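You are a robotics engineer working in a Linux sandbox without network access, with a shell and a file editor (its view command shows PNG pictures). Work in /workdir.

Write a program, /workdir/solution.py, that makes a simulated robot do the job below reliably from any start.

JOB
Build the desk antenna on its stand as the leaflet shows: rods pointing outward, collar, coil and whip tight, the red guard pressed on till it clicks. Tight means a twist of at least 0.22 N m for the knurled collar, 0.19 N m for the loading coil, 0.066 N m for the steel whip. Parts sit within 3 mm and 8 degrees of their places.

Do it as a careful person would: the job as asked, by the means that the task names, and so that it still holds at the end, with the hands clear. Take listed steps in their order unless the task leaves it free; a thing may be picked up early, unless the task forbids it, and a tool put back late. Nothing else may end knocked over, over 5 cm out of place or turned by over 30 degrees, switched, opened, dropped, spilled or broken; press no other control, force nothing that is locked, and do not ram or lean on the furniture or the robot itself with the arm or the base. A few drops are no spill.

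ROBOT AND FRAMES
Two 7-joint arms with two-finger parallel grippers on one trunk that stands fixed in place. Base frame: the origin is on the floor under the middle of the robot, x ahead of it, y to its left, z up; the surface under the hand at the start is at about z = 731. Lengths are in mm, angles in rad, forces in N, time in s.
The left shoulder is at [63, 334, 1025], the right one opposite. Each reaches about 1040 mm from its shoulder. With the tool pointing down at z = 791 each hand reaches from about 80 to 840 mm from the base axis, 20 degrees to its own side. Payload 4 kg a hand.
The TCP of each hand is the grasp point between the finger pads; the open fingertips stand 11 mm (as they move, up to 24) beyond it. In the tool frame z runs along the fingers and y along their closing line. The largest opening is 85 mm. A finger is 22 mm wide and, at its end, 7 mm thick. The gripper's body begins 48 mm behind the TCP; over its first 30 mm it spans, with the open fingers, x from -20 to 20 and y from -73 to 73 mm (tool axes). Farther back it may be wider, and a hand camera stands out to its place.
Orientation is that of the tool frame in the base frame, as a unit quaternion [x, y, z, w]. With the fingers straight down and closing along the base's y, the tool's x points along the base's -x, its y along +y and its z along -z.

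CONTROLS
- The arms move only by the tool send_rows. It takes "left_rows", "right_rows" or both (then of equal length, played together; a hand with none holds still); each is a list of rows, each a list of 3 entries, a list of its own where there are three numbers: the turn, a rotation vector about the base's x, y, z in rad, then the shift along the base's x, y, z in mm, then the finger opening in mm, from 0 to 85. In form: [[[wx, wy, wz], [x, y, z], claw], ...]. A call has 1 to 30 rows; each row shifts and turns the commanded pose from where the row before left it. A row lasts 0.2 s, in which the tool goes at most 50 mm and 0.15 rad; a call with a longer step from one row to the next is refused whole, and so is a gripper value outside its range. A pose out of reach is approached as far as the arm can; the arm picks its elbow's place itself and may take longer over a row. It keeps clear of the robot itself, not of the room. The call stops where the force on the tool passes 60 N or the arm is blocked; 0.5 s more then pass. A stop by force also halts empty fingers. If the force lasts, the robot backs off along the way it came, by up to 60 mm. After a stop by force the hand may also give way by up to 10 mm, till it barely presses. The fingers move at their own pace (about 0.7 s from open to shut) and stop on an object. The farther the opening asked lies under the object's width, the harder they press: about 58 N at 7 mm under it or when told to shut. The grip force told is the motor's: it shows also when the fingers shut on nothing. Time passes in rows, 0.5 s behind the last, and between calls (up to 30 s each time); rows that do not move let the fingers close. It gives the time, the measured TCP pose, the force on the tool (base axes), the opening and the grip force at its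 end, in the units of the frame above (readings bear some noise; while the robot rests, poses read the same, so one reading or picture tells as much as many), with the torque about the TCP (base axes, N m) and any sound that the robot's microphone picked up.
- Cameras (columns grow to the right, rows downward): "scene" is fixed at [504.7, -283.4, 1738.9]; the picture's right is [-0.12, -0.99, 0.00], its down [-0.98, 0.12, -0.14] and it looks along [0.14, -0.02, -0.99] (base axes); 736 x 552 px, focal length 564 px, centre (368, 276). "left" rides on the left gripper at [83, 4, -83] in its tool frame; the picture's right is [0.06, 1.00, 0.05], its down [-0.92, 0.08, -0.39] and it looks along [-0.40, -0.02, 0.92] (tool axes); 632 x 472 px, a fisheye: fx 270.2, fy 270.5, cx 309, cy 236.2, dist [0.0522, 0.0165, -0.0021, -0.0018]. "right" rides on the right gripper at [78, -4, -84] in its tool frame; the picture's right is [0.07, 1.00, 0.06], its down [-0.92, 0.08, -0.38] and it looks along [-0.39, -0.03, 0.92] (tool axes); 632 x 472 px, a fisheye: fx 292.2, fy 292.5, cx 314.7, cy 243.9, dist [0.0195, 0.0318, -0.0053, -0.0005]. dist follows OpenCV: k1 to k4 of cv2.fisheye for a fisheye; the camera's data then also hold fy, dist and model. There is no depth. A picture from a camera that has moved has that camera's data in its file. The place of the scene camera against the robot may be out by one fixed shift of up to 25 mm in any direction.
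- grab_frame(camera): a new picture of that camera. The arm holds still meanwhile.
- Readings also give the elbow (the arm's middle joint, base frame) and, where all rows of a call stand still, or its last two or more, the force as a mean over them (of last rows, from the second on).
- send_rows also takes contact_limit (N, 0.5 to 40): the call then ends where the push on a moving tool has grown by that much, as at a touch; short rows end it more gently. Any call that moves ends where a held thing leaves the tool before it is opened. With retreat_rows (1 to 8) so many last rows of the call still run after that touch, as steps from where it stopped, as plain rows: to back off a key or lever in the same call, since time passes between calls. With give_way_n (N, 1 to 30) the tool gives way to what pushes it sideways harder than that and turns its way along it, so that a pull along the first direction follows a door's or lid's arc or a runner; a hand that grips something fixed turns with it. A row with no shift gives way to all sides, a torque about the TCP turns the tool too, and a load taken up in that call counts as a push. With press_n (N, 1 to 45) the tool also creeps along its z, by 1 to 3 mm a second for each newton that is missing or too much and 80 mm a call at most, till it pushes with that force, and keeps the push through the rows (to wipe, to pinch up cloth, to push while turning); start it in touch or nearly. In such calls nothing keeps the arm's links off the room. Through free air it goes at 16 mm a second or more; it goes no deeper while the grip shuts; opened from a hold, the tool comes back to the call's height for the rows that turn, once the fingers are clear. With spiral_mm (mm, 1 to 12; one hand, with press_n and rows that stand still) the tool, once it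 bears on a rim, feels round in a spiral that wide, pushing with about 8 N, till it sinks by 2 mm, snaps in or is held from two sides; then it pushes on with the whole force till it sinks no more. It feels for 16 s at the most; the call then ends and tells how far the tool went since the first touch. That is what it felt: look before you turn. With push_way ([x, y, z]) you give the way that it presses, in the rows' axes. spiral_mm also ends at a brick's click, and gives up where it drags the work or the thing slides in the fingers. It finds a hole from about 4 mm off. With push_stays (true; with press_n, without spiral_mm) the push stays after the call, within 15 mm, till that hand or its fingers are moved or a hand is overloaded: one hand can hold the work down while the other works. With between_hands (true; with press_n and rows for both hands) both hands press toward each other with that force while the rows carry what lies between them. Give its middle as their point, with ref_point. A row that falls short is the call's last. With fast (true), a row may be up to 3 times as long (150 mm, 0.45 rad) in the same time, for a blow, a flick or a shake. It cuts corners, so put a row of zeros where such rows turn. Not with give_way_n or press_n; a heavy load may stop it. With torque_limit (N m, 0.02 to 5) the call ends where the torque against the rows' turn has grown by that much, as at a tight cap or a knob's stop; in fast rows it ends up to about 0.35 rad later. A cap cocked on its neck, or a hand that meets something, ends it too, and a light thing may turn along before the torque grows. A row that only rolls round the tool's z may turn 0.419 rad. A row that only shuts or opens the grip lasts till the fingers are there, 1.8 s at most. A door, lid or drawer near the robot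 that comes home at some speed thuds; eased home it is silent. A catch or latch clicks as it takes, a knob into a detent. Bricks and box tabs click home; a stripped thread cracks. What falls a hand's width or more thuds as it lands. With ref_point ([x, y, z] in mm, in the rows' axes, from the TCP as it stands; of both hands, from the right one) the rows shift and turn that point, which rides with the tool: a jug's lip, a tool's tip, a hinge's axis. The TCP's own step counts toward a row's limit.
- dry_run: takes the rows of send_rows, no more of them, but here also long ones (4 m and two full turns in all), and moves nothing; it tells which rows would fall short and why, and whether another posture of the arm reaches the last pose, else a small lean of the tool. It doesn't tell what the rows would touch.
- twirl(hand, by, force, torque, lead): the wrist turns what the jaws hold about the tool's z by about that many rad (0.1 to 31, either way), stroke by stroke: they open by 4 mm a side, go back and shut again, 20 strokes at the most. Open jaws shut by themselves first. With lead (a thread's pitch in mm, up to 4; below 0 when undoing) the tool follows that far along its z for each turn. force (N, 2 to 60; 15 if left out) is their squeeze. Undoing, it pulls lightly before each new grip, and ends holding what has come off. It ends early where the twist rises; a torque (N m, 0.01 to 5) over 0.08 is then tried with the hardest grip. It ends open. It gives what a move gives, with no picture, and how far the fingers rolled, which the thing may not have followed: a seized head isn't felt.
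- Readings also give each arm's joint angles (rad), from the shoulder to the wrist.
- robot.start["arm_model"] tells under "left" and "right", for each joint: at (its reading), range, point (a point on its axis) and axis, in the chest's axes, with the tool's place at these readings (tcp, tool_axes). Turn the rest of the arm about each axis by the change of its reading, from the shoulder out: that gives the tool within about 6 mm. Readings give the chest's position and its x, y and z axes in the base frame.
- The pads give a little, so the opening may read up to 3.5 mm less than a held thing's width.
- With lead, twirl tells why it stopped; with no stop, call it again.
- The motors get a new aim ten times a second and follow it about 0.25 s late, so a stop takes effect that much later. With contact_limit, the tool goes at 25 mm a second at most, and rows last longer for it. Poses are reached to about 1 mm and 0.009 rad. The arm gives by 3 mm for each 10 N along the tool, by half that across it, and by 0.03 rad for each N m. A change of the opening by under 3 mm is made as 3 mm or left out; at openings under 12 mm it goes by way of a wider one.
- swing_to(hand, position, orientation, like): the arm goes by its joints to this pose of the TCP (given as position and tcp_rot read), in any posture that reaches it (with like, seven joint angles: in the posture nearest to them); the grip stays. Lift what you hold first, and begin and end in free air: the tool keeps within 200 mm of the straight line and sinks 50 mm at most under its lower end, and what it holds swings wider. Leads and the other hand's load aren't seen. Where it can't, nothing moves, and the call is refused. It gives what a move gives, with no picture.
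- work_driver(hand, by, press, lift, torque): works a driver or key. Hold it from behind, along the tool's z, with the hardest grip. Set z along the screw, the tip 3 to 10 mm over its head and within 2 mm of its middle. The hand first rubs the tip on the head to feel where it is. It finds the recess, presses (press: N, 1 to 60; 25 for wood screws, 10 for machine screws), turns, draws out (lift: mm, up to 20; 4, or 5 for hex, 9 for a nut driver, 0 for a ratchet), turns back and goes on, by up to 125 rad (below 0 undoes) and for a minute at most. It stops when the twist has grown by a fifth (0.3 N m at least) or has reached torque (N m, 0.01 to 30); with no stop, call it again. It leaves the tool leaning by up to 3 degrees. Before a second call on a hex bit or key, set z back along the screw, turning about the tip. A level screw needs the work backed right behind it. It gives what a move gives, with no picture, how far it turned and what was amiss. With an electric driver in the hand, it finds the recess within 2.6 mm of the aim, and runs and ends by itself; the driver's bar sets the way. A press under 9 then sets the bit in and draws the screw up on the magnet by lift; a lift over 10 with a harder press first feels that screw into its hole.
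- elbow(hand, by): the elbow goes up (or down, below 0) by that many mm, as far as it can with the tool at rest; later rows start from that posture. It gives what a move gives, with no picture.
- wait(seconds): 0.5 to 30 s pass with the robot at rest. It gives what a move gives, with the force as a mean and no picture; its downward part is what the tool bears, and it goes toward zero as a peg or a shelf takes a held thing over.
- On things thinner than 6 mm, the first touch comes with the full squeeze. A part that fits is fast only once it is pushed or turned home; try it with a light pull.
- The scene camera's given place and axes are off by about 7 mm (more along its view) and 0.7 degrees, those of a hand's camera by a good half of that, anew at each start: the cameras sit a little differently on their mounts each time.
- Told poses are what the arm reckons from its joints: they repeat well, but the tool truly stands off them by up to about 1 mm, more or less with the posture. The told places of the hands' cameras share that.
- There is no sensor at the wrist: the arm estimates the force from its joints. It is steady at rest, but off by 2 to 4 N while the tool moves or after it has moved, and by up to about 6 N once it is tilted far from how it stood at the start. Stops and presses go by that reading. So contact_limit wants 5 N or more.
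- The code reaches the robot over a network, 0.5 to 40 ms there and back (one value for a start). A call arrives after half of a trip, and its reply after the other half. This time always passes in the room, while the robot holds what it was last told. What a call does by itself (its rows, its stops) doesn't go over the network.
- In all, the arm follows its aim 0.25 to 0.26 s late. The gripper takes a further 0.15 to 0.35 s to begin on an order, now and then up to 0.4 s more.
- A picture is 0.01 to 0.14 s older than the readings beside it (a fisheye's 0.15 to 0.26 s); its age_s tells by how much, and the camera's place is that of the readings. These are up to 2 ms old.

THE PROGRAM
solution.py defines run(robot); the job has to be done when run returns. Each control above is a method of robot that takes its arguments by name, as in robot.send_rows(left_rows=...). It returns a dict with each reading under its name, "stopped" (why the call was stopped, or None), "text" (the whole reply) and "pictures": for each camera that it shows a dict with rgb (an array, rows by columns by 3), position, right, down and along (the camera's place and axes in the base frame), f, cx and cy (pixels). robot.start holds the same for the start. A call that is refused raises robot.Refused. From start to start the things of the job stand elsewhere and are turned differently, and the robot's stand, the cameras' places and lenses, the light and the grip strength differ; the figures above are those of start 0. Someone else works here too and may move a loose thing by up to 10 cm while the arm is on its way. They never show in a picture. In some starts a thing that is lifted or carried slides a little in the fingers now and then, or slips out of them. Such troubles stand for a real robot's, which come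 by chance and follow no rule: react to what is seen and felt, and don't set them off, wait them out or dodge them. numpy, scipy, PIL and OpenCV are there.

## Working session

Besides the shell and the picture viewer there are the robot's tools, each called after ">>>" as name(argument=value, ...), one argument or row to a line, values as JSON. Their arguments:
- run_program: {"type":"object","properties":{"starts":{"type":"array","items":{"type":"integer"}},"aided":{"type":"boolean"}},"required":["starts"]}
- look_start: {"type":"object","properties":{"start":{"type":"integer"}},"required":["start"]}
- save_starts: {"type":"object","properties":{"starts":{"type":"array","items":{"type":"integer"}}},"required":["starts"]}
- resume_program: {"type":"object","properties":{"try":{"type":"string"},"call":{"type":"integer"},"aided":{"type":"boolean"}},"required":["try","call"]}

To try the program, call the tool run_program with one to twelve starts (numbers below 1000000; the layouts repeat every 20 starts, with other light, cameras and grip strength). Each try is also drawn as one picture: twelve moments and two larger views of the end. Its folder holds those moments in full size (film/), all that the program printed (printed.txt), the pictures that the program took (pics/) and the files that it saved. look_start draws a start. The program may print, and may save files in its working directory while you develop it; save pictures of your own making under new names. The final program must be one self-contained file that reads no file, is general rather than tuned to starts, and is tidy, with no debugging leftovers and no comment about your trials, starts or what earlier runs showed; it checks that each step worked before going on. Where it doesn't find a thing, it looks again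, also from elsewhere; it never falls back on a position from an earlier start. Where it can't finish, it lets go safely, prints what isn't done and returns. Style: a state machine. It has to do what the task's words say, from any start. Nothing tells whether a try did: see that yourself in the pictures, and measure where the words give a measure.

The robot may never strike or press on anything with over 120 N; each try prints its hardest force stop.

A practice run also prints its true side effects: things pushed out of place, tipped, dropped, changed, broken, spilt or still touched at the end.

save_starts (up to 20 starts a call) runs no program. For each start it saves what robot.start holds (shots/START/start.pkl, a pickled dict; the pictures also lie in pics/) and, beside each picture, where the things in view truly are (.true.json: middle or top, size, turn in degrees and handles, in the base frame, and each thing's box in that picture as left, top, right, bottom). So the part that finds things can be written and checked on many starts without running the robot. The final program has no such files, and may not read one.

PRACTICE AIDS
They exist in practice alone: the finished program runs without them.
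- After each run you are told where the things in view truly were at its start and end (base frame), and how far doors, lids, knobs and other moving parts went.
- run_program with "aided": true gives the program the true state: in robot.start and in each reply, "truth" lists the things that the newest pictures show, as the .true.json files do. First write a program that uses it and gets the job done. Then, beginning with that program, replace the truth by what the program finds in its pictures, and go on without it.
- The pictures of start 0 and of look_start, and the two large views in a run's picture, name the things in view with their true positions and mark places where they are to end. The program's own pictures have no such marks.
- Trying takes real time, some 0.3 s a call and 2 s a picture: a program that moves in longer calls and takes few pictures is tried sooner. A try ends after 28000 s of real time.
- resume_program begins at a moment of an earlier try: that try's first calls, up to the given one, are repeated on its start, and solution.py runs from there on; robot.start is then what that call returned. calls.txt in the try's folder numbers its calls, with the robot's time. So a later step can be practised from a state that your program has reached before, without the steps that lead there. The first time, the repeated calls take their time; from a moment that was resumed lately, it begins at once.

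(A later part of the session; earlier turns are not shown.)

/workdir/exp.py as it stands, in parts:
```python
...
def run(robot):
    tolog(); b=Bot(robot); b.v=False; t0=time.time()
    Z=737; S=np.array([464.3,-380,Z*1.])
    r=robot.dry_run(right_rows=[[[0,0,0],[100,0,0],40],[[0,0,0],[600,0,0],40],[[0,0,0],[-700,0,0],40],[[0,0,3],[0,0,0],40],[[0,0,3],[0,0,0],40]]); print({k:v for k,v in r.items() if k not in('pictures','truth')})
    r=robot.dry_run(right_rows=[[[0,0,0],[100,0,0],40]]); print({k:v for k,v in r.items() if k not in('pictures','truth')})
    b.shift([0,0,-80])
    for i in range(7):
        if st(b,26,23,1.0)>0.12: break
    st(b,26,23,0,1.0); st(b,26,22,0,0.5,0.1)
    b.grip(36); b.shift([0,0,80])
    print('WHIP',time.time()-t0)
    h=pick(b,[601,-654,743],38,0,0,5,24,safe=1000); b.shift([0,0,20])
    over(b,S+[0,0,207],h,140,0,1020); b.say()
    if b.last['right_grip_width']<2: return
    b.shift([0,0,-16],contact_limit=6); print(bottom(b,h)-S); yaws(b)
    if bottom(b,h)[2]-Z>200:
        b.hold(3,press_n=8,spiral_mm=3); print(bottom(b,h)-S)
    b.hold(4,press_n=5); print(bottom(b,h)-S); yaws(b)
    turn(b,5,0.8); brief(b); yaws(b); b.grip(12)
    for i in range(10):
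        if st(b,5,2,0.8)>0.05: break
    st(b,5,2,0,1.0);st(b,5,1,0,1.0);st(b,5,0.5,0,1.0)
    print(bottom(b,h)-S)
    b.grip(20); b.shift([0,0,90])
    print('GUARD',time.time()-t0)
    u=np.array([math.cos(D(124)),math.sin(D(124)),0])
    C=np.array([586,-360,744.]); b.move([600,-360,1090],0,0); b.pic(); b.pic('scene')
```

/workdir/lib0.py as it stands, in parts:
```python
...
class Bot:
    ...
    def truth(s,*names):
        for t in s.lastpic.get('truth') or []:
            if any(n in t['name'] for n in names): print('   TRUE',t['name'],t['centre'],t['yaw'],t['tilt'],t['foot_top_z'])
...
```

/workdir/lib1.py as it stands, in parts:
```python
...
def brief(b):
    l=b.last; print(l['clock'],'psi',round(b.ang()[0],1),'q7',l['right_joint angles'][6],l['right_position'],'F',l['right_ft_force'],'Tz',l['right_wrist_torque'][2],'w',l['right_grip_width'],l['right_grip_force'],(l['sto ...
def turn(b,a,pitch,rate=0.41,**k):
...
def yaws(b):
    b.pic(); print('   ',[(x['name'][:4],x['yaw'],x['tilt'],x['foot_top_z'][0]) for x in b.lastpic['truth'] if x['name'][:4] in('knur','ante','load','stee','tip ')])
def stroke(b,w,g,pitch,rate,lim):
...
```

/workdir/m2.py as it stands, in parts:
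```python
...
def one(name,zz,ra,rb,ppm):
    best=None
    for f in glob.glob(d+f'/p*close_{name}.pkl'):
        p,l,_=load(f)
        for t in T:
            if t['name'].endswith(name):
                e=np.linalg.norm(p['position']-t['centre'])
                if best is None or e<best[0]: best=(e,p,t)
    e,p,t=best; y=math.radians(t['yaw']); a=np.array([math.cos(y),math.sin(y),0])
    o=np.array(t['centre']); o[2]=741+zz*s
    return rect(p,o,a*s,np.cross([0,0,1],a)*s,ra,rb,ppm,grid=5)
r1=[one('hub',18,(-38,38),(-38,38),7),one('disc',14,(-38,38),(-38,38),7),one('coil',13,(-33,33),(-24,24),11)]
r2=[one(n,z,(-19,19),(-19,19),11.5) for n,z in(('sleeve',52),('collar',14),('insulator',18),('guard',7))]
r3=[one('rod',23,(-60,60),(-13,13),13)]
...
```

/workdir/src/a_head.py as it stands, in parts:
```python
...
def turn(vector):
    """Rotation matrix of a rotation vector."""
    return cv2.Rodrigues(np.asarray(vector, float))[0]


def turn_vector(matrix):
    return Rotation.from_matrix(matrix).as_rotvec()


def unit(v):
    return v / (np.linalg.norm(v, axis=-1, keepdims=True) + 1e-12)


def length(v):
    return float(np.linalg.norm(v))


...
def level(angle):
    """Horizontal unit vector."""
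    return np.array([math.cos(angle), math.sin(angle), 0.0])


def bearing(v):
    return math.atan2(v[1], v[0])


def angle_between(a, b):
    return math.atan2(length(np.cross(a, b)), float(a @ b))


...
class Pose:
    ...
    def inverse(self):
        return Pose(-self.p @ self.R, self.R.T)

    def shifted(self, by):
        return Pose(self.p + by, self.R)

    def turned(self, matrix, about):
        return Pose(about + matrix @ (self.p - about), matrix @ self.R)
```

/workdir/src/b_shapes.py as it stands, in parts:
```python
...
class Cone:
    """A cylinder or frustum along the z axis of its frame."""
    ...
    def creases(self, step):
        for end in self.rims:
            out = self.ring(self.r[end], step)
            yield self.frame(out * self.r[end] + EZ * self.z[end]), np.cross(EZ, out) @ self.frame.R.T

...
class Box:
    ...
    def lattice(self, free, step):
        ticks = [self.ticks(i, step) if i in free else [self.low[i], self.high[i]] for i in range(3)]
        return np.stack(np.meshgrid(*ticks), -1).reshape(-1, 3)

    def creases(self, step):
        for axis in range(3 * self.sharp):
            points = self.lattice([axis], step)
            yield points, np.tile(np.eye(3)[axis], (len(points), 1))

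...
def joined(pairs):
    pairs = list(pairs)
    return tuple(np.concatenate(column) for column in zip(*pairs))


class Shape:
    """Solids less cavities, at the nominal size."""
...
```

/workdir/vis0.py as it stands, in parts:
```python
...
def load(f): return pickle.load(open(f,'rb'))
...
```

View /workdir/v/a2.png

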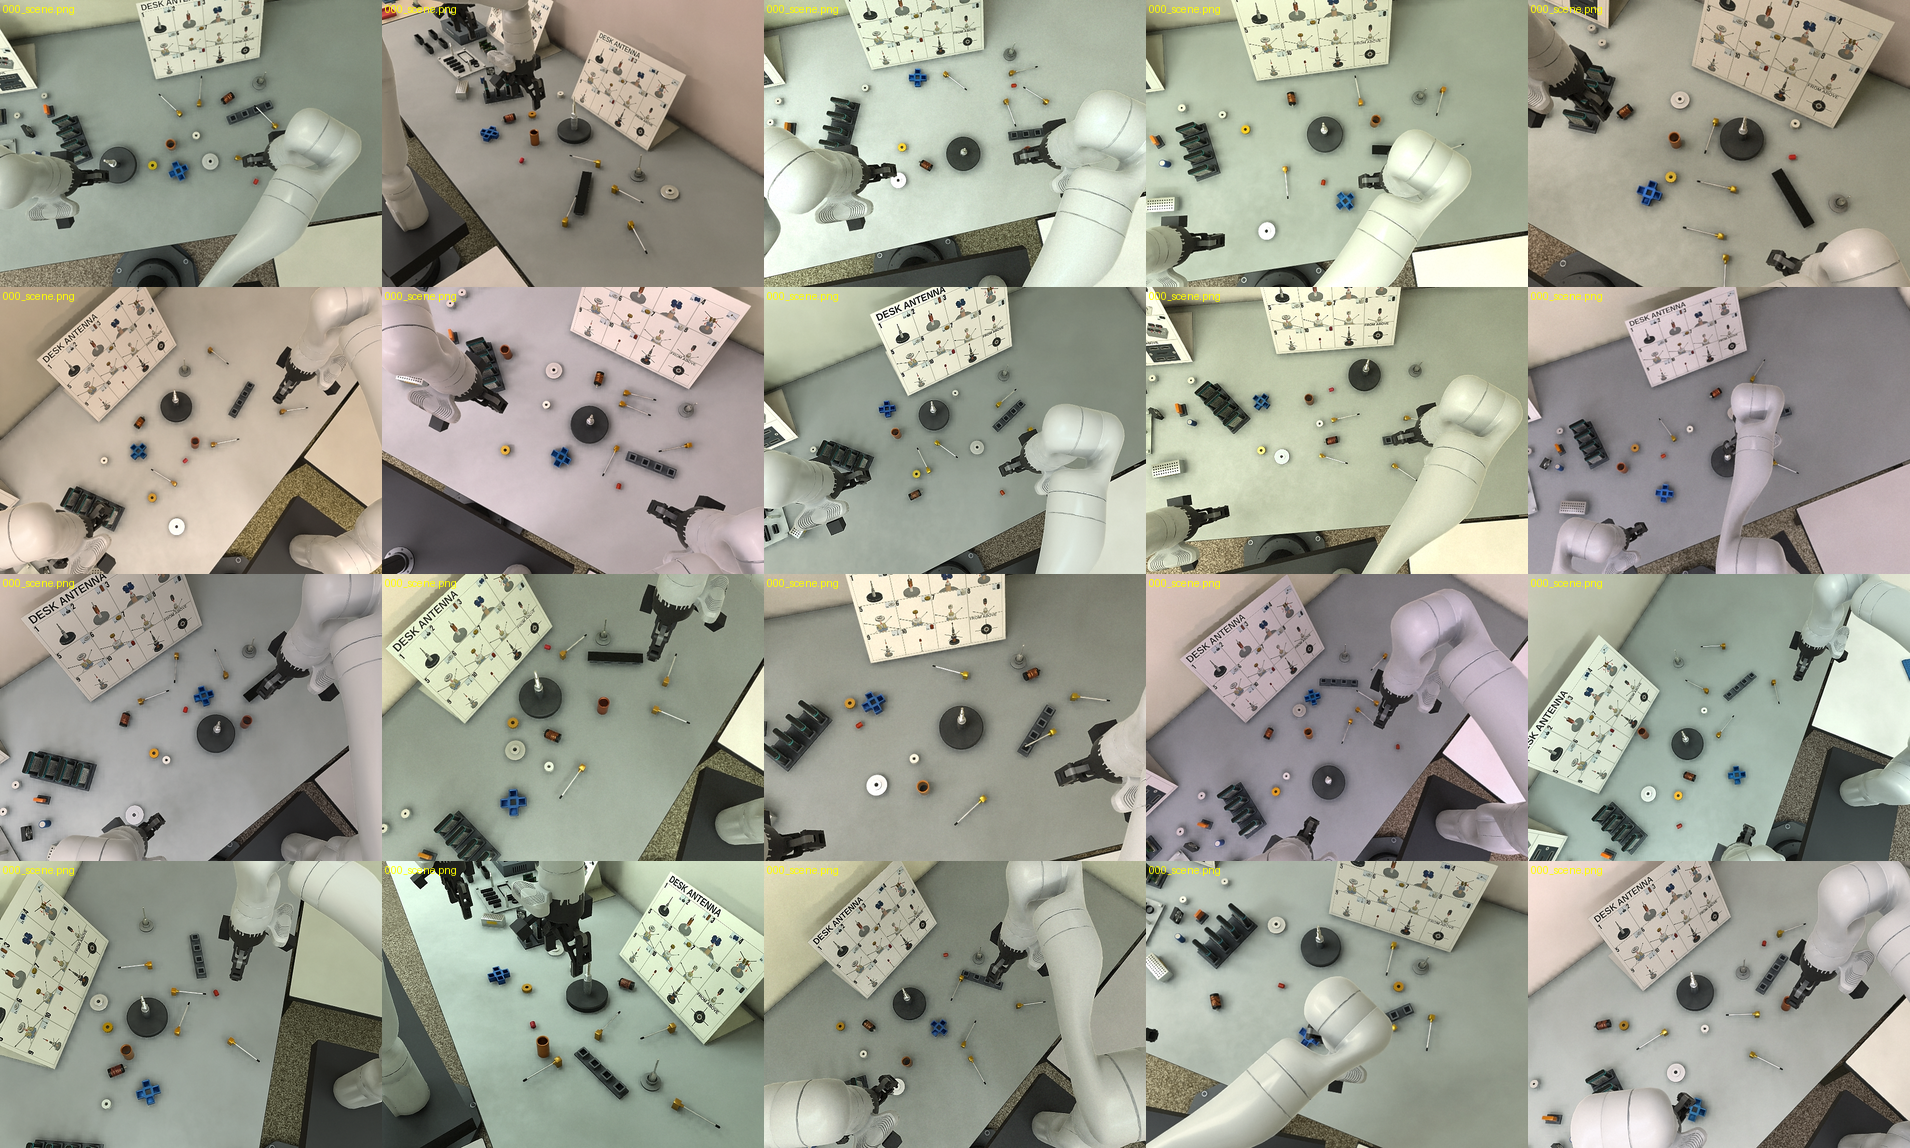

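```bash
cd /workdir && cat > src/c_kit.py <<'E'

# ---------------------------------------------------------------- the kit

ALONG_ROD = Pose(22.0 * EZ, turn(90 * DEG * EY))
SOCKET_RADIUS = 21.5


def centred_box(x, y, z0, z1, colour=None, at=np.zeros(3), sharp=True):
    return Box(at + [-x / 2, -y / 2, z0], at + [x / 2, y / 2, z1], colour, sharp)


@dataclass(frozen=True, eq=False)
class Kind:
    name: str
    shape: Shape
    folds: int = 0          # how many turns about its axis look the same; 0 for a round thing


STAND = Kind('stand', Shape([Cone(0, 19, 60, colour='black'), Cone(19, 21.6, 60, 57, 'black', rims=(1,)),
                             Cone(21.6, 75.5, 11, rims=(1,)), centred_box(15, 15, 75.5, 92),
                             Cone(92, 131, 4.6, rims=()), Cone(131, 161, 2.7, rims=(1,))], step=3.0), folds=4)
SLEEVE = Kind('sleeve', Shape([Cone(0, 52, 15.5, colour='copper')], [Cone(0, 52, 11.7)]))
HUB = Kind('hub', Shape([centred_box(64, 20.5, 0, 18, 'blue'), centred_box(20.5, 64, 0, 18, 'blue'),
                         centred_box(27.5, 27.5, 0, 18, 'blue', sharp=False)],
                        [centred_box(15.6, 15.6, 0, 18),
                         *(centred_box(15, 15, 4, 18, at=SOCKET_RADIUS * level(i * 90 * DEG)) for i in range(4))]),
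           folds=4)
ROD = Kind('rod', Shape([centred_box(14, 14, 0, 26, 'yellow'), Cone(7, 16, 3.3, colour='yellow', rims=(1,), frame=ALONG_ROD),
                         Cone(16, 88, 1.7, rims=(), frame=ALONG_ROD),
                         Cone(88, 97.7, 2.3, colour='black', frame=ALONG_ROD)]), folds=1)
DISC = Kind('disc', Shape([Cone(0, 7, 27, colour='pale'), Cone(7, 14, 12.7, colour='pale')], [Cone(0, 14, 5.4)]))
COLLAR = Kind('collar', Shape([Cone(0, 14, 15, colour='yellow')], [Cone(0, 14, 5.3)]))
INSULATOR = Kind('insulator', Shape([Cone(0, 18, 12, colour='pale')], [Cone(0, 18, 3.4)]))
COIL = Kind('coil', Shape([Cone(0, 7, 12.5, colour='black', rims=(0,)), Cone(7, 38, 13, colour='wound', rims=()),
                           Cone(38, 40, 12.5, colour='black', rims=(1,)), Cone(40, 44, 12.5, 8, 'black', rims=(1,)),
                           Cone(44, 51, 2.5, rims=(1,))]))
WHIP = Kind('whip', Shape([Cone(0, 30, 7.8), Cone(30, 35.5, 7.8, 2.2, rims=()), Cone(35.5, 92, 2.2, rims=(1,))]))
HOLDER = Kind('whip holder', Shape([Cone(0, 6, 24, colour='grey'), Cone(6, 19, 13, colour='grey')], [Cone(6, 19, 10.5)]))
GUARD = Kind('guard', Shape([Cone(0, 15, 7, colour='red', rims=(0,)), Cone(15, 18, 7, 4.3, 'red', rims=(1,))], step=1.5))


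@dataclass(eq=False)
class Thing:
    kind: Kind
    pose: Pose

E
cat > src/d_sight.py <<'E'

# ---------------------------------------------------------------- pictures

def fingertip(opening):
    """How far the fingertips stand beyond the TCP."""
    return 24 - 57 * (1 - math.sqrt(1 - ((opening / 2 - 6) / 57) ** 2))


def finger_boxes(opening):
    tip, half = fingertip(opening), opening / 2
    for side in (-1, 1):
        yield Box([-11, side * half, tip - 38], [11, side * (half + 7.5), tip])
        yield Box([-11, side * half, tip - 38], [11, side * (half + 14), tip - 7])
        yield Box([-19, side * half, tip - 52], [19, side * (half + 32), tip - 34])


@dataclass
class Bench:
    """What has to be measured before anything can be placed."""
    mount: Pose = Pose(np.zeros(3))     # the camera's true pose against its told one
    table: float = 735.0
    scale: float = 1.0


def sample(image, pixels):
    grid = pixels.reshape(len(pixels), -1, 2).astype(np.float32)
    values = cv2.remap(image, grid, None, cv2.INTER_LINEAR, borderMode=cv2.BORDER_REPLICATE)
    return values.reshape(pixels.shape[:-1] + image.shape[2:])


class View:
    """A picture of the hand's fisheye camera."""

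    def __init__(self, picture, tool, opening, bench):
        self.told = Pose(np.array(picture['position'], float),
                         np.array([picture['right'], picture['down'], picture['along']], float).T)
        self.tool, self.opening, self.bench = tool, opening, bench
        self.focal = np.array([picture['f'], picture['fy']])
        self.centre = np.array([picture['cx'], picture['cy']])
        self.bend = np.r_[np.array(picture['dist'])[::-1], 1.0]
        self.rgb = np.asarray(picture['rgb'], np.float32)
        self.masked_for = None

    @property
    def camera(self):
        return self.told * self.bench.mount

    def project(self, points):
        camera = self.camera
        v = (points - camera.p) @ camera.R
        r = np.hypot(v[..., 0], v[..., 1]) + 1e-9
        angle = np.minimum(np.arctan2(r, v[..., 2]), 1.6)
        return self.centre + self.focal * v[..., :2] * (angle * np.polyval(self.bend, angle ** 2) / r)[..., None]

    def rays(self, pixels):
        v = (pixels - self.centre) / self.focal
        r = np.linalg.norm(v, axis=-1, keepdims=True) + 1e-9
        table = np.linspace(0, 1.6, 200)
        angle = np.interp(r, table * np.polyval(self.bend, table ** 2), table)
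        return np.concatenate([v / r * np.sin(angle), np.cos(angle)], -1) @ self.camera.R.T

    @property
    def clear(self):
        """1 where the room shows, 0 on the fingers and beyond the lens's circle."""
        if self.masked_for is not self.bench.mount:
            self.masked_for = self.bench.mount
            mask = np.zeros(self.rgb.shape[:2], np.uint8)
            cv2.circle(mask, tuple(map(int, self.centre)), 335, 1, -1)
            for box in (*finger_boxes(self.opening), Box([-20, -75, -75], [20, 0, -48]), Box([-20, 0, -75], [20, 75, -48])):
                outline = self.project(self.tool(np.vstack([joined(box.creases(6))[0], box.lattice((), 1)])))
                cv2.fillConvexPoly(mask, cv2.convexHull(outline.astype(np.int32)), 0)
            self.mask = cv2.erode(mask, np.ones((9, 9), np.uint8), borderValue=0)
        return self.mask

    def eye(self, thing):
        """The camera's place in the frame of a thing's model."""
        return thing.pose.inverse()(self.camera.p) / self.bench.scale

    def edges(self, thing):
        """A thing's visible edges: points in the room, their pixels, and the normals there."""
        points, along = thing.kind.shape.edges(self.eye(thing))
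        points = thing.pose(points * self.bench.scale)
        pixels = self.project(points)
        tangents = self.project(points + 0.1 * along @ thing.pose.R.T) - pixels
        keep = sample(self.clear, pixels) > 0
        return points[keep], pixels[keep], unit(tangents[keep])[:, ::-1] * [1, -1]

    def contrast(self, pixels, normals, offsets):
        """The strength of the picture's edges across the normals, at offsets along them."""
        spots = pixels[:, None] + normals[:, None] * offsets[:, None]
        across, beside = 0.6 * normals[:, None], normals[:, None, ::-1] * [1, -1]
        ahead = sum(sample(self.rgb, spots + across + k * beside) for k in (-1, 0, 1)) / 3
        behind = sum(sample(self.rgb, spots - across + k * beside) for k in (-1, 0, 1)) / 3
        return np.linalg.norm(ahead - behind, axis=-1)

    def nearest_edges(self, pixels, normals, reach):
        """Offsets along the normals to the picture's edges, and how much each counts."""
        offsets = np.arange(-math.ceil(2 * reach) - 1, math.ceil(2 * reach) + 2) / 2
        strength = self.contrast(pixels, normals, offsets)
        before, here, after = strength[:, :-2], strength[:, 1:-1], strength[:, 2:]
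        merit = (here >= before) * (here > after) * here ** 0.7 * np.exp(-(offsets[1:-1] / reach) ** 2)
        best = np.arange(len(pixels)), merit.argmax(1)
        a, b, c = before[best], here[best], after[best]
        offset = offsets[1:-1][best[1]] + np.clip(0.25 * (c - a) / (2 * b - a - c + 1e-6), -0.5, 0.5)
        return offset, (merit[best] > 0) * b ** 2 / (b ** 2 + 25 ** 2)


# ---------------------------------------------------------------- fitting models to pictures

ON_TABLE = np.eye(6)[[0, 1, 5]]     # freedoms as rows of shift and turn
UPRIGHT = np.eye(6)[[0, 1, 2, 5]]
ANYHOW = np.eye(6)
COARSE, FINE = (8, 5, 3, 2, 1.5), (3, 2, 1.5)


def edge_terms(view, thing, reach):
    """Edge points, the pixels that each moves by per mm, the pixels it should move by, and weights."""
    points, pixels, normals = view.edges(thing)
    if len(points) < 8:
        return None
    offsets, weights = view.nearest_edges(pixels, normals, reach)
    rates = np.stack([((view.project(points + 0.05 * e) - pixels) * normals).sum(1) / 0.05 for e in np.eye(3)], 1)
    return points, rates, offsets, weights


def robust_step(jacobian, offsets, weights, reach, stiffness):
    step = np.zeros(jacobian.shape[1])
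    for width in np.geomspace(reach, max(0.2 * reach, 0.45), 5):
        w = weights / (1 + ((offsets - jacobian @ step) / width) ** 2) ** 2
        step = np.linalg.solve((jacobian.T * w) @ jacobian + np.diag(stiffness), (jacobian.T * w) @ offsets)
    return step


def twist_rates(points, rates, about):
    return np.hstack([rates, np.cross(points - about, rates)])


def moved(pose, twist, about):
    return pose.turned(turn(twist[3:]), about).shifted(twist[:3])


def fit(thing, views, freedoms, reaches=COARSE):
    """Moves a thing's pose within its freedoms till its edges lie on those of the pictures."""
    stiffness = 0.1 + 30 * np.linalg.norm(freedoms[:, 3:], axis=1)
    for reach in reaches:
        terms = [t for t in (edge_terms(view, thing, reach) for view in views) if t]
        if terms:
            points, rates, offsets, weights = joined(terms)
            about = points.mean(0)
            step = robust_step(twist_rates(points, rates, about) @ freedoms.T, offsets, weights, reach, stiffness)
            thing.pose = moved(thing.pose, step @ freedoms, about)
    return thing


def calibrate(bench, things, views, reaches):
    """Fits the camera's mounting, the table's height, the kit's size and the things' places together."""
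    stiffness = np.r_[[0.2] * 3, [2e4] * 3, 0.1, 1e3, np.tile([0.1, 0.1, 30], len(things))]
    for reach in reaches:
        blocks = []
        for view in views:
            camera = view.camera
            for i, thing in enumerate(things):
                terms = edge_terms(view, thing, reach)
                if terms:
                    points, rates, offsets, weights = terms
                    rows = np.zeros((len(points), len(stiffness)))
                    rows[:, :6] = -twist_rates(points, rates, camera.p) @ np.kron(np.eye(2), camera.R)
                    rows[:, 6] = rates[:, 2]
                    rows[:, 7] = (rates * (points - thing.pose.p)).sum(1) / bench.scale
                    rows[:, 7] += rates[:, 2] * (thing.pose.p[2] - bench.table) / bench.scale
                    rows[:, 8 + 3 * i:11 + 3 * i] = twist_rates(points, rates, thing.pose.p) @ ON_TABLE.T
                    blocks.append((rows, offsets, weights))
        step = robust_step(*joined(blocks), reach, stiffness)
        for thing, own in zip(things, step[8:].reshape(-1, 3)):
            rise = step[6] + step[7] * (thing.pose.p[2] - bench.table) / bench.scale
            thing.pose = moved(thing.pose, own @ ON_TABLE, thing.pose.p).shifted(rise * EZ)
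        bench.mount = bench.mount * Pose(step[:3], turn(step[3:6]))
        bench.table += step[6]
        bench.scale += step[7]

E
cat > build.sh <<'E'
#!/bin/sh
cd /workdir; cat src/[a-z]_*.py > prod.py
E
chmod +x build.sh; ./build.sh
cat > dev.py <<'E'
import os
os.environ['OMP_NUM_THREADS']=os.environ['OPENBLAS_NUM_THREADS']='1'
from prod import *
import pickle,glob,time,sys
np.set_printoptions(suppress=True,precision=2,linewidth=170)
NAMES={'antenna stand':STAND,'copper sleeve':SLEEVE,'cross hub':HUB,'radial rod':ROD,'clamp disc':DISC,'knurled collar':COLLAR,'insulator':INSULATOR,'loading coil':COIL,'steel whip':WHIP,'tip guard':GUARD}
def loadview(f,bench):
    p,l=pickle.load(open(f,'rb'))[:2]
    v=View(p,Pose(np.array(l['right_position']),Rotation.from_quat(l['right_tcp_rot']).as_matrix()),l['right_grip_width'],bench); v.name=f.split('/')[-1][:-4]; return v
def views_of(run,bench,pat='*'): return [loadview(f,bench) for f in sorted(glob.glob(f'runs/{run}/p*_{pat}.pkl'))]
def truth_things(T):
    st=[t for t in T if t['name']=='antenna stand'][0]; Z=st['foot_top_z'][0]; s=st['size'][2]/161; out=[]
    for t in T:
        k=NAMES.get(t['name'])
        if not k: continue
        c=np.array(t['centre'],float); R=turn(EZ*t['yaw']*DEG)
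        if t['tilt']>45: R=R@turn(EY*90*DEG); p=c-R[:,2]*k.shape.high[2]*s/2; p[2]=Z+k.shape.high[0]*s
        else:
            p=np.array([c[0],c[1],Z+(6*s if k is WHIP else 0)])
            if k is ROD: p-=45*s*R[:,0]
        out.append(Thing(k,Pose(p,R)))
    return out,Z,s
def overlay(v,things,centre,half,size=300,dots=True):
    c=v.project(np.array(centre)); h=half*v.focal[0]/length(centre-v.camera.p); k=size/2/h
    M=np.array([[k,0,size/2-k*c[0]],[0,k,size/2-k*c[1]]]); im=cv2.warpAffine(np.clip(v.rgb,0,255).astype(np.uint8),M,(size,size),flags=cv2.INTER_CUBIC)
    for t in things if dots else ():
        for u in v.edges(t)[1]:
            q=M@[*u,1]; cv2.circle(im,(int(q[0]*16),int(q[1]*16)),14,(0,255,0),-1,cv2.LINE_AA,4)
    return im
def sheet(f,ims,cols):
    ims=list(ims); ims+=[ims[0]*0]*(-len(ims)%cols)
    cv2.imwrite(f,np.vstack([np.hstack(ims[i:i+cols]) for i in range(0,len(ims),cols)])[...,::-1])
E
cat > t1.py <<'E'
from dev import *
for n in map(int,sys.argv[1:]):
    run=f'011_start{n}'; T=pickle.load(open(f'runs/{run}/truth.pkl','rb')); things,Z,s=truth_things(T); p0=[t.pose.p for t in things]
    b=Bench(table=Z,scale=s); V=views_of(run,b); t0=time.time()
    calibrate(b,things,V[:7],(10,6,4,3)); calibrate(b,things,V[:17],(6,4,3,2,1.5)); 
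    print(n,b.mount.p,turn_vector(b.mount.R)/DEG,round(b.table-Z,2),round(b.scale,4),round(s,4),time.time()-t0)
    calibrate(b,things,V,(2,1.5)); 
    print(n,b.mount.p,turn_vector(b.mount.R)/DEG,round(b.table-Z,2),round(b.scale,4))
    print('  ',' '.join(f'{t.kind.name[:3]}{np.round((t.pose.p-p)[:2],1)}' for t,p in zip(things,p0)))
    pickle.dump(((b.mount.p,b.mount.R,b.table,b.scale),[(t.kind.name,t.pose.p,t.pose.R) for t in things]),open(f'v/cal{n}.pkl','wb'))
E
python3 t1.py 1 2 3 > v/o1 2>&1 & python3 t1.py 4 9 15; wait; cat v/o1
```

```text
4 [ 2.05  1.81 -6.71] [-0.05 -0.3  -0.23] 0.3 1.0124 1.0186 3.611339569091797
4 [ 1.74  1.77 -6.72] [-0.05 -0.25 -0.24] 0.39 1.0117
   sta[-0.4 -0. ] sle[ 0.2 -0.8] hub[ 0.1 -0.3] rod[-0.7 -1. ] rod[ 0.2 -0.2] rod[0.3 0.2] rod[-0.2 -0.8] dis[ 0.2 -0.4] ins[-0.2  0.3] col[-0.3 -0. ] coi[-0.3 -0.5] whi[ 0.2 -0.3] gua[-0.4  0. ]
9 [ 5.09 -0.62  1.33] [-0.29 -0.2  -0.3 ] -0.36 0.9532 0.9565 3.916032075881958
9 [ 4.99 -0.35  1.39] [-0.26 -0.19 -0.3 ] 0.16 0.9516
   sta[-0.2  0.2] sle[-0.6 -0.4] hub[-0.4 -0.3] rod[-0.2 -0. ] rod[-0.8  0.1] rod[-1.   0.2] rod[0.  0.5] dis[-0.7 -0.3] ins[-0.4 -0.7] col[-0.4 -0.3] coi[-0.1  0. ] whi[-0.7  0.3] gua[ 0. -1.]
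15 [-1.38 -0.44  0.61] [-0.28  0.01 -0.41] -0.04 1.0272 1.0311 3.6981024742126465
15 [-1.36 -0.28  0.72] [-0.27  0.01 -0.43] 0.43 1.0248
   sta[0.3 0.2] sle[ 0.5 -0.5] hub[ 0.9 -0.1] rod[ 0.5 -0.1] rod[0.6 0.9] rod[0.6 0.1] rod[0.8 0.1] dis[ 0.5 -0.1] ins[ 0.4 -0.1] col[ 0.6 -0.2] coi[0.6 0.5] whi[ 0.4 -0.2] gua[ 0.5 -0. ]
1 [ 8.8   0.44 -1.97] [-0.04  0.29  0.16] -0.1 1.0696 1.0745 3.5456416606903076
1 [ 8.58  0.24 -2.09] [-0.08  0.33  0.14] 0.33 1.0683
   sta[ 0.9 -0.5] sle[ 0.4 -1. ] hub[ 0.6 -0.2] rod[-0.2  0.2] rod[-0.9 -0.6] rod[-0.4 -0.6] rod[ 0.3 -0.5] dis[-0.1 -1.2] ins[ 0.8 -1.2] col[ 0.6 -0.6] coi[ 0.5 -0.6] whi[-0. -1.] gua[ 0.7 -0.8]
2 [ 1.64 -0.84 -2.41] [ 0.04 -0.02 -0.1 ] -0.58 0.9375 0.9441 3.4806642532348633
2 [ 1.24 -0.83 -2.23] [ 0.04  0.05 -0.11] -0.11 0.9357
   sta[-0.4  0.6] sle[0.2 0.4] hub[ 0.2 -0.3] rod[0.6 0. ] rod[-0.2  0.2] rod[-0.3  0. ] rod[-0.2  1.1] dis[-0.3  0.4] ins[0.4 0.3] col[ 0.3 -0.1] coi[-0.1  0.7] whi[ 0.4 -0.1] gua[0.1 1.5]
3 [ 0.15  3.51 -9.61] [-0.12 -0.2   0.19] 0.44 0.9499 0.9565 3.54777455329895
3 [-0.05  2.83 -9.61] [-0.23 -0.17  0.2 ] 0.59 0.9493
   sta[0.2 0.5] sle[0.3 0.5] hub[0.4 0.1] rod[1.  1.5] rod[1.2 0.3] rod[0.2 1.3] rod[-0.4  0.6] dis[0.  1.1] ins[-0.2  0.7] col[1.1 1. ] coi[0.1 0.7] whi[0.8 0.3] gua[-1.5  1. ]
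```

```bash
cd /workdir && cat >> dev.py <<'E'
KINDS={k.name:k for k in (*NAMES.values(),HOLDER)}
def cal(n):
    (p,R,z,s),th=pickle.load(open(f'v/cal{n}.pkl','rb')); b=Bench(Pose(p,R),z,s)
    return b,[Thing(KINDS[k],Pose(p,R)) for k,p,R in th],views_of(f'011_start{n}',b)
E
cat > t2.py <<'E'
from dev import *
ims=[]
for n in map(int,sys.argv[1:]):
    b,things,V=cal(n); done=set()
    w=[t for t in things if t.kind is WHIP][0]; H=Thing(HOLDER,w.pose.shifted(-6*b.scale*EZ))
    for t in things:
        if t.kind in done: continue
        done.add(t.kind); c=t.pose(t.kind.shape.middle*b.scale)
        vs=sorted([v for v in V if sample(v.clear,v.project(c[None]))[0]],key=lambda v:length(v.camera.p-c))
        obl=[v for v in vs if angle_between(v.camera.p-c,EZ)>35*DEG]
        for v in (vs[0],obl[0] if obl[0] is not vs[0] else obl[1]): ims.append(overlay(v,[t]+[H]*(t is w),c,t.kind.shape.radius*b.scale*1.1,315))
sheet('v/a3.png',ims,6)
E
python3 t2.py 4
```

```text
(no output)
```

View /workdir/v/a3.png

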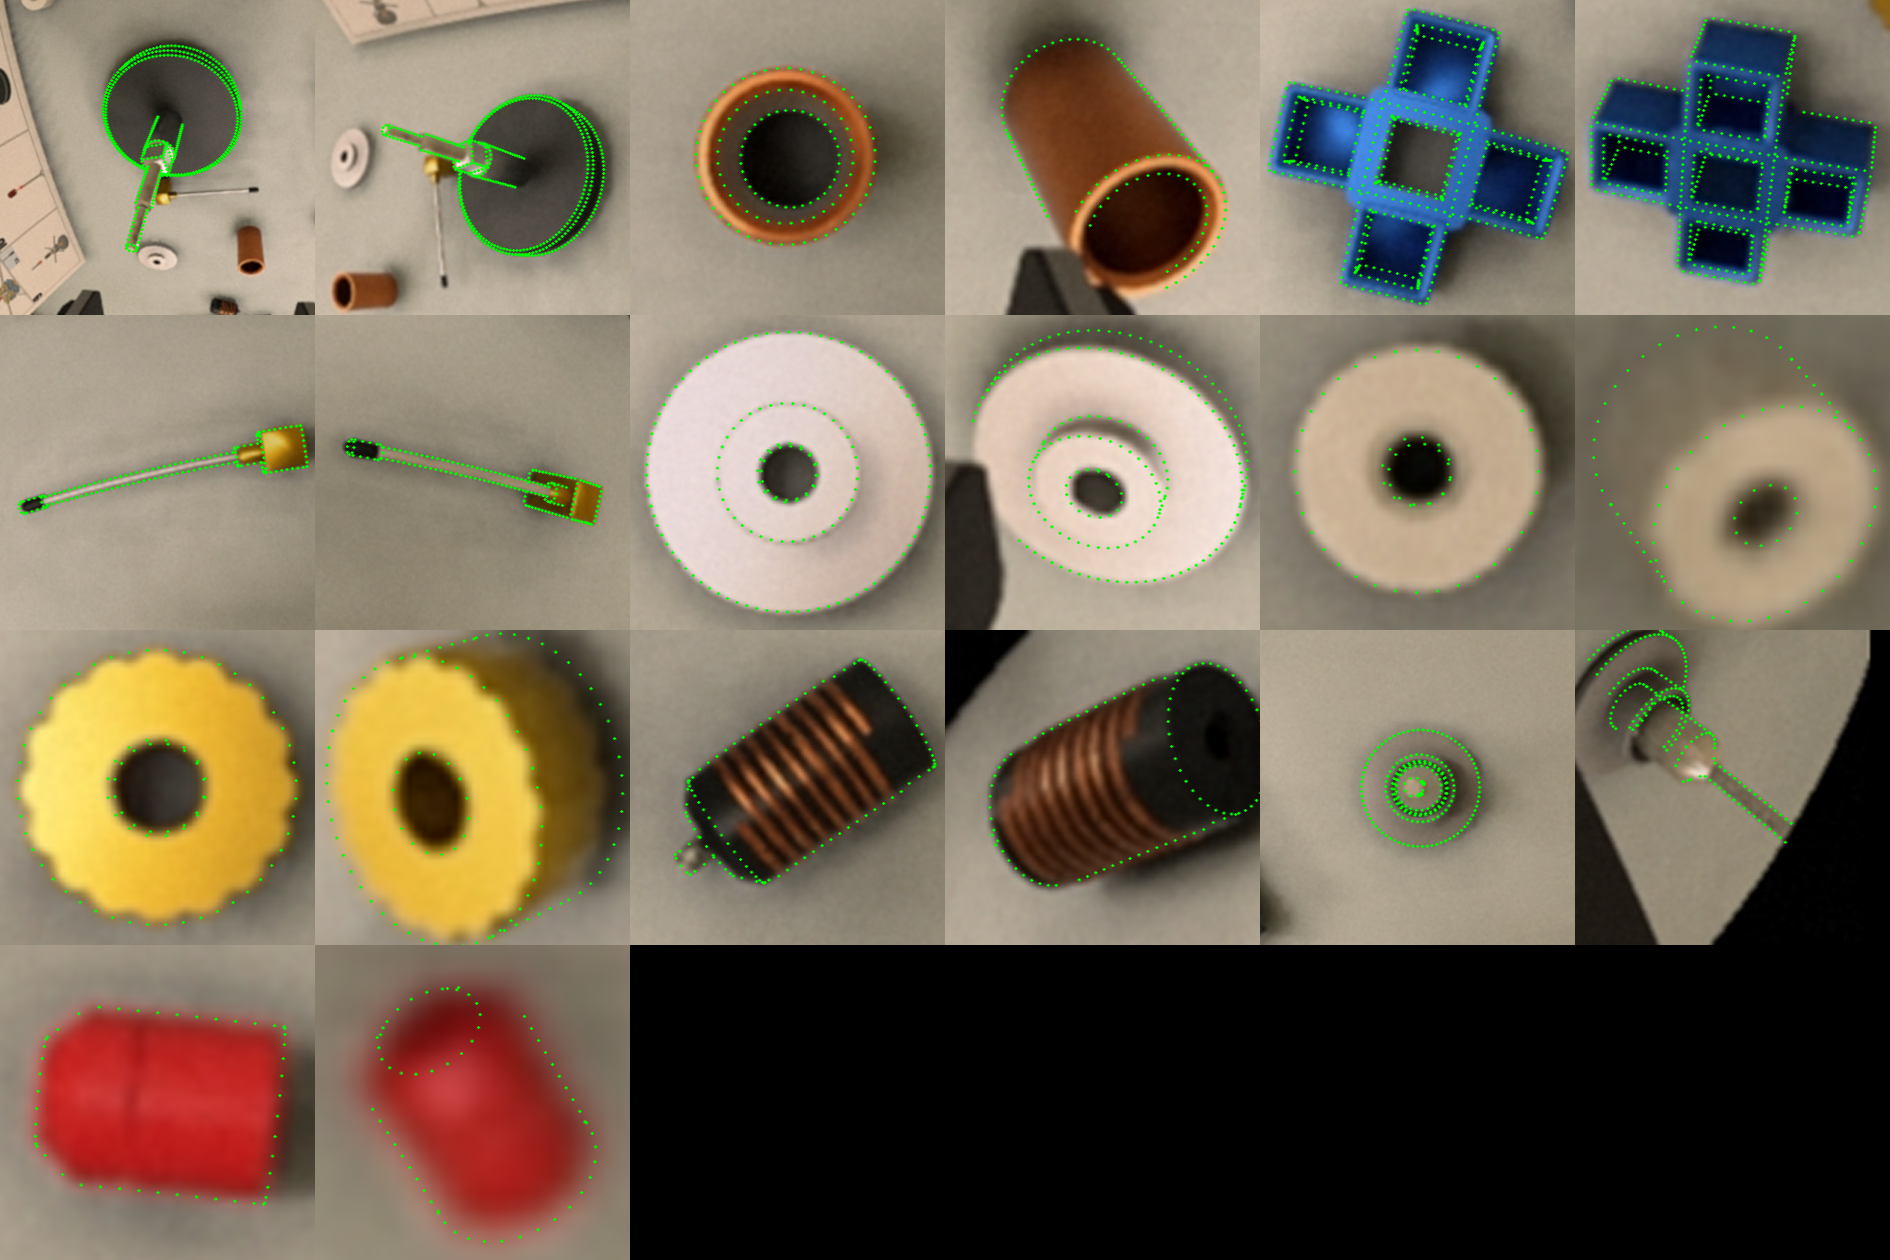

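```bash
cd /workdir && cat > t3.py <<'E'
from dev import *
DS=[cal(n) for n in (1,2,3,4,9,15)]
def evid(kind,rr,zz,maxd,k):
    acc=np.zeros((len(zz),len(rr))); sil=acc.copy(); a=np.linspace(0,2*np.pi,24,endpoint=False); o=np.stack([np.cos(a),np.sin(a),0*a],1)
    P=(rr[None,:,None,None]*o+zz[:,None,None,None]*EZ); Tn=np.broadcast_to(np.cross(EZ,o),P.shape)
    def con(v,t,b,P,Tn):
        X=t.pose(P.reshape(-1,3)*b.scale); u=v.project(X); n=unit(v.project(X+.1*Tn.reshape(-1,3)@t.pose.R.T)-u)[:,::-1]*[1,-1]
        c=np.concatenate([v.contrast(u[i:i+30000],n[i:i+30000],np.zeros(1))[:,0]*sample(v.clear,u[i:i+30000]) for i in range(0,len(u),30000)])
        return np.sqrt(c).reshape(P.shape[:-1]).mean(-1)
    for b,things,V in DS:
        t=[t for t in things if t.kind is kind][0]; c=t.pose(EZ*zz.mean())
        for v in V:
            if length(v.camera.p-c)>maxd or not sample(v.clear,v.project(c[None]))[0]: continue
            e=v.eye(t)
            if angle_between(e-EZ*zz.mean(),EZ)<20*DEG: continue
            acc+=con(v,t,b,P,Tn)
            ang=bearing(e)+np.array([-1,1])*np.arccos(np.clip(rr[:,None]/np.hypot(*e[:2]),0,1))
            S=rr[None,:,None,None]*np.stack([np.cos(ang),np.sin(ang),0*ang],-1)+zz[:,None,None,None]*EZ
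            sil+=con(v,t,b,S,np.broadcast_to(EZ,S.shape))
    out=[]
    pk=(ndimage.maximum_filter(acc,7)==acc)&(acc>np.percentile(acc,75))
    print(kind.name,[(round(rr[j],1),round(zz[i],1),round(acc[i,j]/acc.max(),2)) for i,j in zip(*np.nonzero(pk))])
    for m in acc,sil:
        im=cv2.applyColorMap(cv2.normalize(m,None,0,255,cv2.NORM_MINMAX).astype(np.uint8),cv2.COLORMAP_TURBO); im=cv2.resize(im,None,fx=k,fy=k,interpolation=cv2.INTER_CUBIC)[::-1].copy()
        for z in range(int(np.ceil(zz[0]/5))*5,int(zz[-1]),5):
            y=int(len(im)-((z-zz[0])/(zz[1]-zz[0])+.5)*k); cv2.line(im,(0,y),(8,y),(255,255,255)); cv2.putText(im,str(z),(8,y+4),0,.35,(255,255,255))
        for r in range(int(np.ceil(rr[0]/5))*5,int(rr[-1]),5):
            x=int(((r-rr[0])/(rr[1]-rr[0])+.5)*k); im[::4,x]=255
        out.append(np.pad(im,((0,700-len(im)),(0,3),(0,0))))
    return out
A=np.arange
ims=evid(STAND,A(52,64,.25),A(-3,27,.25),330,3)+evid(STAND,A(0.5,16,.5),A(20,166,.5),230,2)+evid(SLEEVE,A(9,18,.25),A(42,56,.25),260,3)+evid(WHIP,A(0.5,28,.5),A(-10,98,.5),300,3)+evid(COIL,A(.5,16,.5),A(-4,56,.5),260,4)+evid(GUARD,A(.5,10,.25),A(-3,22,.25),260,3)
evid(DISC,A(3,30,.25),A(-3,18,.25),260,1);evid(COLLAR,A(3,18,.25),A(-3,18,.25),260,1);evid(INSULATOR,A(1,15,.25),A(-3,22,.25),260,1)
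cv2.imwrite('v/a4.png',np.hstack(ims))
E
python3 t3.py | sed 's/np.float64//g'
```

```text
stand [((60.5), (3.0), (0.64)), ((63.8), (7.0), (0.51)), ((63.8), (8.0), (0.51)), ((60.2), (19.5), (1.0)), ((57.5), (22.5), (0.84))]
stand [((0.5), (46.0), (0.54)), ((0.5), (56.5), (0.58)), ((3.5), (62.0), (0.56)), ((0.5), (69.0), (0.53)), ((11.0), (75.5), (1.0)), ((3.0), (76.0), (0.53)), ((0.5), (80.0), (0.52)), ((4.5), (81.0), (0.51)), ((0.5), (83.5), (0.51)), ((1.0), (85.5), (0.53)), ((3.0), (88.5), (0.55)), ((8.0), (91.5), (0.73)), ((4.5), (93.0), (0.57)), ((5.5), (116.5), (0.63)), ((1.0), (125.0), (0.56)), ((0.5), (128.5), (0.63)), ((2.5), (133.0), (0.7)), ((3.0), (154.5), (0.51)), ((0.5), (159.0), (0.55)), ((2.0), (162.5), (0.65))]
sleeve [((11.8), (50.8), (1.0)), ((15.2), (52.2), (0.85)), ((13.5), (52.8), (0.99))]
whip [((3.5), (-9.0), (0.51)), ((3.5), (-5.5), (0.49)), ((24.0), (-5.5), (0.74)), ((7.0), (-2.0), (0.51)), ((24.0), (-0.5), (0.77)), ((13.5), (1.5), (0.6)), ((2.5), (2.0), (0.62)), ((0.5), (3.0), (0.64)), ((2.5), (5.0), (0.64)), ((0.5), (6.5), (0.67)), ((18.5), (6.5), (0.47)), ((3.5), (8.0), (0.58)), ((8.0), (9.0), (0.68)), ((11.0), (13.0), (0.94)), ((8.5), (15.0), (0.73)), ((8.5), (25.5), (0.57)), ((8.5), (29.0), (0.56)), ((2.0), (36.5), (1.0)), ((2.5), (46.5), (0.55)), ((2.5), (50.5), (0.57)), ((2.5), (54.5), (0.55)), ((2.5), (57.5), (0.58)), ((2.5), (63.5), (0.59)), ((2.5), (67.0), (0.56)), ((2.5), (71.5), (0.48)), ((1.5), (93.0), (0.47))]
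coil [((13.0), (0.0), (0.87)), ((13.0), (9.5), (0.75)), ((1.0), (11.5), (0.83)), ((5.5), (11.5), (0.79)), ((0.5), (14.0), (0.87)), ((10.0), (14.5), (0.82)), ((2.0), (21.5), (1.0)), ((13.0), (22.0), (0.8)), ((2.5), (25.5), (0.97)), ((1.0), (29.0), (0.89)), ((8.0), (29.0), (0.9)), ((1.0), (33.0), (0.84)), ((3.0), (33.0), (0.84)), ((7.5), (33.0), (0.79)), ((13.5), (33.5), (0.76)), ((10.0), (43.0), (0.79)), ((1.0), (50.5), (0.81))]
guard [((6.5), (0.0), (1.0)), ((6.8), (15.8), (0.9)), ((4.0), (18.0), (0.91))]
disc [((6.2), (-2.5), (0.41)), ((4.5), (-0.8), (0.45)), ((3.0), (3.5), (0.35)), ((4.0), (4.8), (0.35)), ((11.2), (5.5), (0.46)), ((27.0), (7.8), (0.68)), ((9.2), (8.0), (0.46)), ((13.0), (13.5), (0.45)), ((5.2), (14.0), (1.0))]
collar [((13.2), (-2.8), (0.42)), ((12.0), (-0.5), (0.43)), ((14.8), (4.0), (0.44)), ((14.5), (14.0), (0.67)), ((5.2), (14.2), (1.0))]
insulator [((11.5), (-0.2), (0.37)), ((12.2), (1.5), (0.36)), ((12.5), (5.5), (0.35)), ((4.2), (7.5), (0.35)), ((1.0), (8.5), (0.37)), ((1.8), (10.2), (0.43)), ((6.5), (10.2), (0.35)), ((5.8), (13.0), (0.37)), ((3.5), (16.8), (1.0)), ((12.0), (18.0), (0.77)), ((1.0), (19.5), (0.54)), ((2.2), (21.0), (0.53)), ((8.0), (21.8), (0.42))]
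```

View /workdir/v/a4.png

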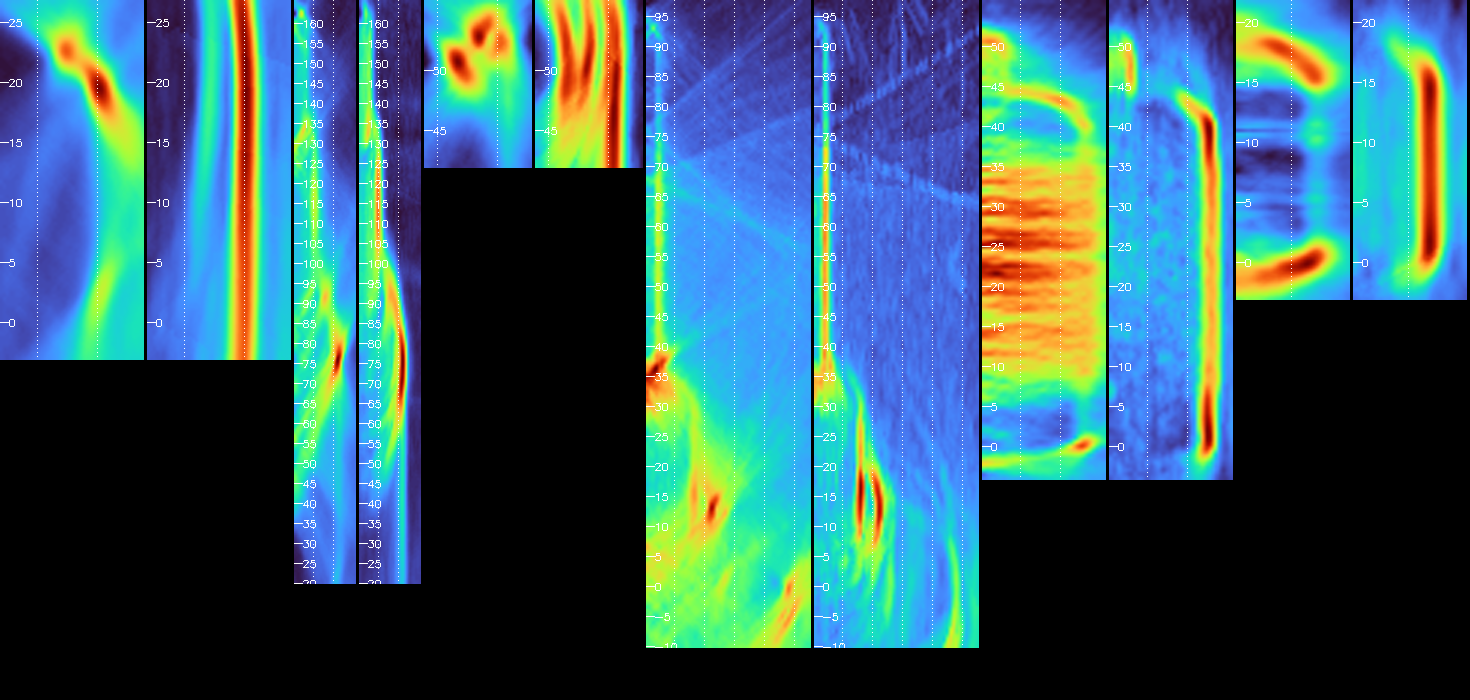

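```bash
cd /workdir && cat > t4.py <<'E'
from dev import *
DS=[cal(n) for n in (1,2,3,4,9,15)]
def scan(name,kind,aa,zz,f,folds=4,maxd=260):
    acc=np.zeros((len(zz),len(aa)))
    P=[];T=[]
    for z in zz:
        for a in aa:
            for p,t in f(a,z):
                for i in range(folds):
                    R=turn(EZ*i*np.pi/2); P.append(R@p); T.append(R@t)
    P=np.array(P);T=np.array(T)
    for b,things,V in DS:
      for t in [t for t in things if t.kind is kind]:
        c=t.pose(EZ*zz.mean())
        for v in V:
            if length(v.camera.p-c)>maxd or not sample(v.clear,v.project(c[None]))[0]: continue
            X=t.pose(P*b.scale); u=v.project(X); n=unit(v.project(X+.1*T@t.pose.R.T)-u)[:,::-1]*[1,-1]
            cc=np.concatenate([v.contrast(u[i:i+30000],n[i:i+30000],np.zeros(1))[:,0] for i in range(0,len(u),30000)])
            acc+=np.sqrt(cc).reshape(len(zz),len(aa),-1).mean(-1)
    pk=(ndimage.maximum_filter(acc,5)==acc)&(acc>np.percentile(acc,70))
    print(name,[(float(round(aa[j],1)),float(round(zz[i],1)),float(round(acc[i,j]/acc.max(),2))) for i,j in zip(*np.nonzero(pk))])
A=np.arange
scan('hub radial',HUB,A(6,35,.2),A(14,20,.25),lambda a,z:[([a,y,z],EY) for y in(-4,4)])
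scan('hub across',HUB,A(5,13,.2),A(14,20,.25),lambda a,z:[([x,s*a,z],EX) for x in(19,25) for s in(-1,1)])
scan('rod y',ROD,A(4,10,.2),A(22,30,.25),lambda a,z:[([x,s*a,z],EX) for x in(-3,3) for s in(-1,1)],1)
scan('rod x',ROD,A(-10,10,.2),A(22,30,.25),lambda a,z:[([a,y,z],EY) for y in(-4,4)],1)
scan('rod wire',ROD,A(0.4,4,.2),A(18,26,.25),lambda a,z:[([x,s*a,z],EX) for x in(40,60) for s in(-1,1)],1)
scan('rod tip',ROD,A(0.4,4,.2),A(18,26,.25),lambda a,z:[([x,s*a,z],EX) for x in(91,94) for s in(-1,1)],1)
scan('rod tip x',ROD,A(84,102,.2),A(18,26,.25),lambda a,z:[([a,0,z],EY)],1)
scan('square',STAND,A(5,11,.2),A(86,98,.25),lambda a,z:[([a,y,z],EY) for y in(-4,4)])
E
python3 t4.py
```

```text
hub radial [(30.8, 15.8, 0.68), (29.0, 16.8, 0.85), (32.0, 18.0, 0.73), (7.6, 18.2, 1.0), (14.0, 18.5, 0.92), (31.0, 19.0, 0.74), (28.6, 19.8, 0.61)]
hub across [(9.2, 15.8, 0.83), (7.4, 17.0, 1.0), (10.4, 17.8, 0.88), (9.4, 19.2, 0.88)]
rod y [(7.0, 26.0, 1.0)]
rod x [(7.0, 25.8, 0.91), (-7.0, 26.2, 1.0)]
rod wire [(0.4, 19.2, 0.93), (1.0, 20.8, 1.0)]
rod tip [(2.6, 19.8, 1.0)]
rod tip x [(98.8, 21.0, 0.79), (88.6, 22.0, 1.0)]
square [(9.4, 86.0, 0.77), (7.4, 91.5, 1.0)]
```

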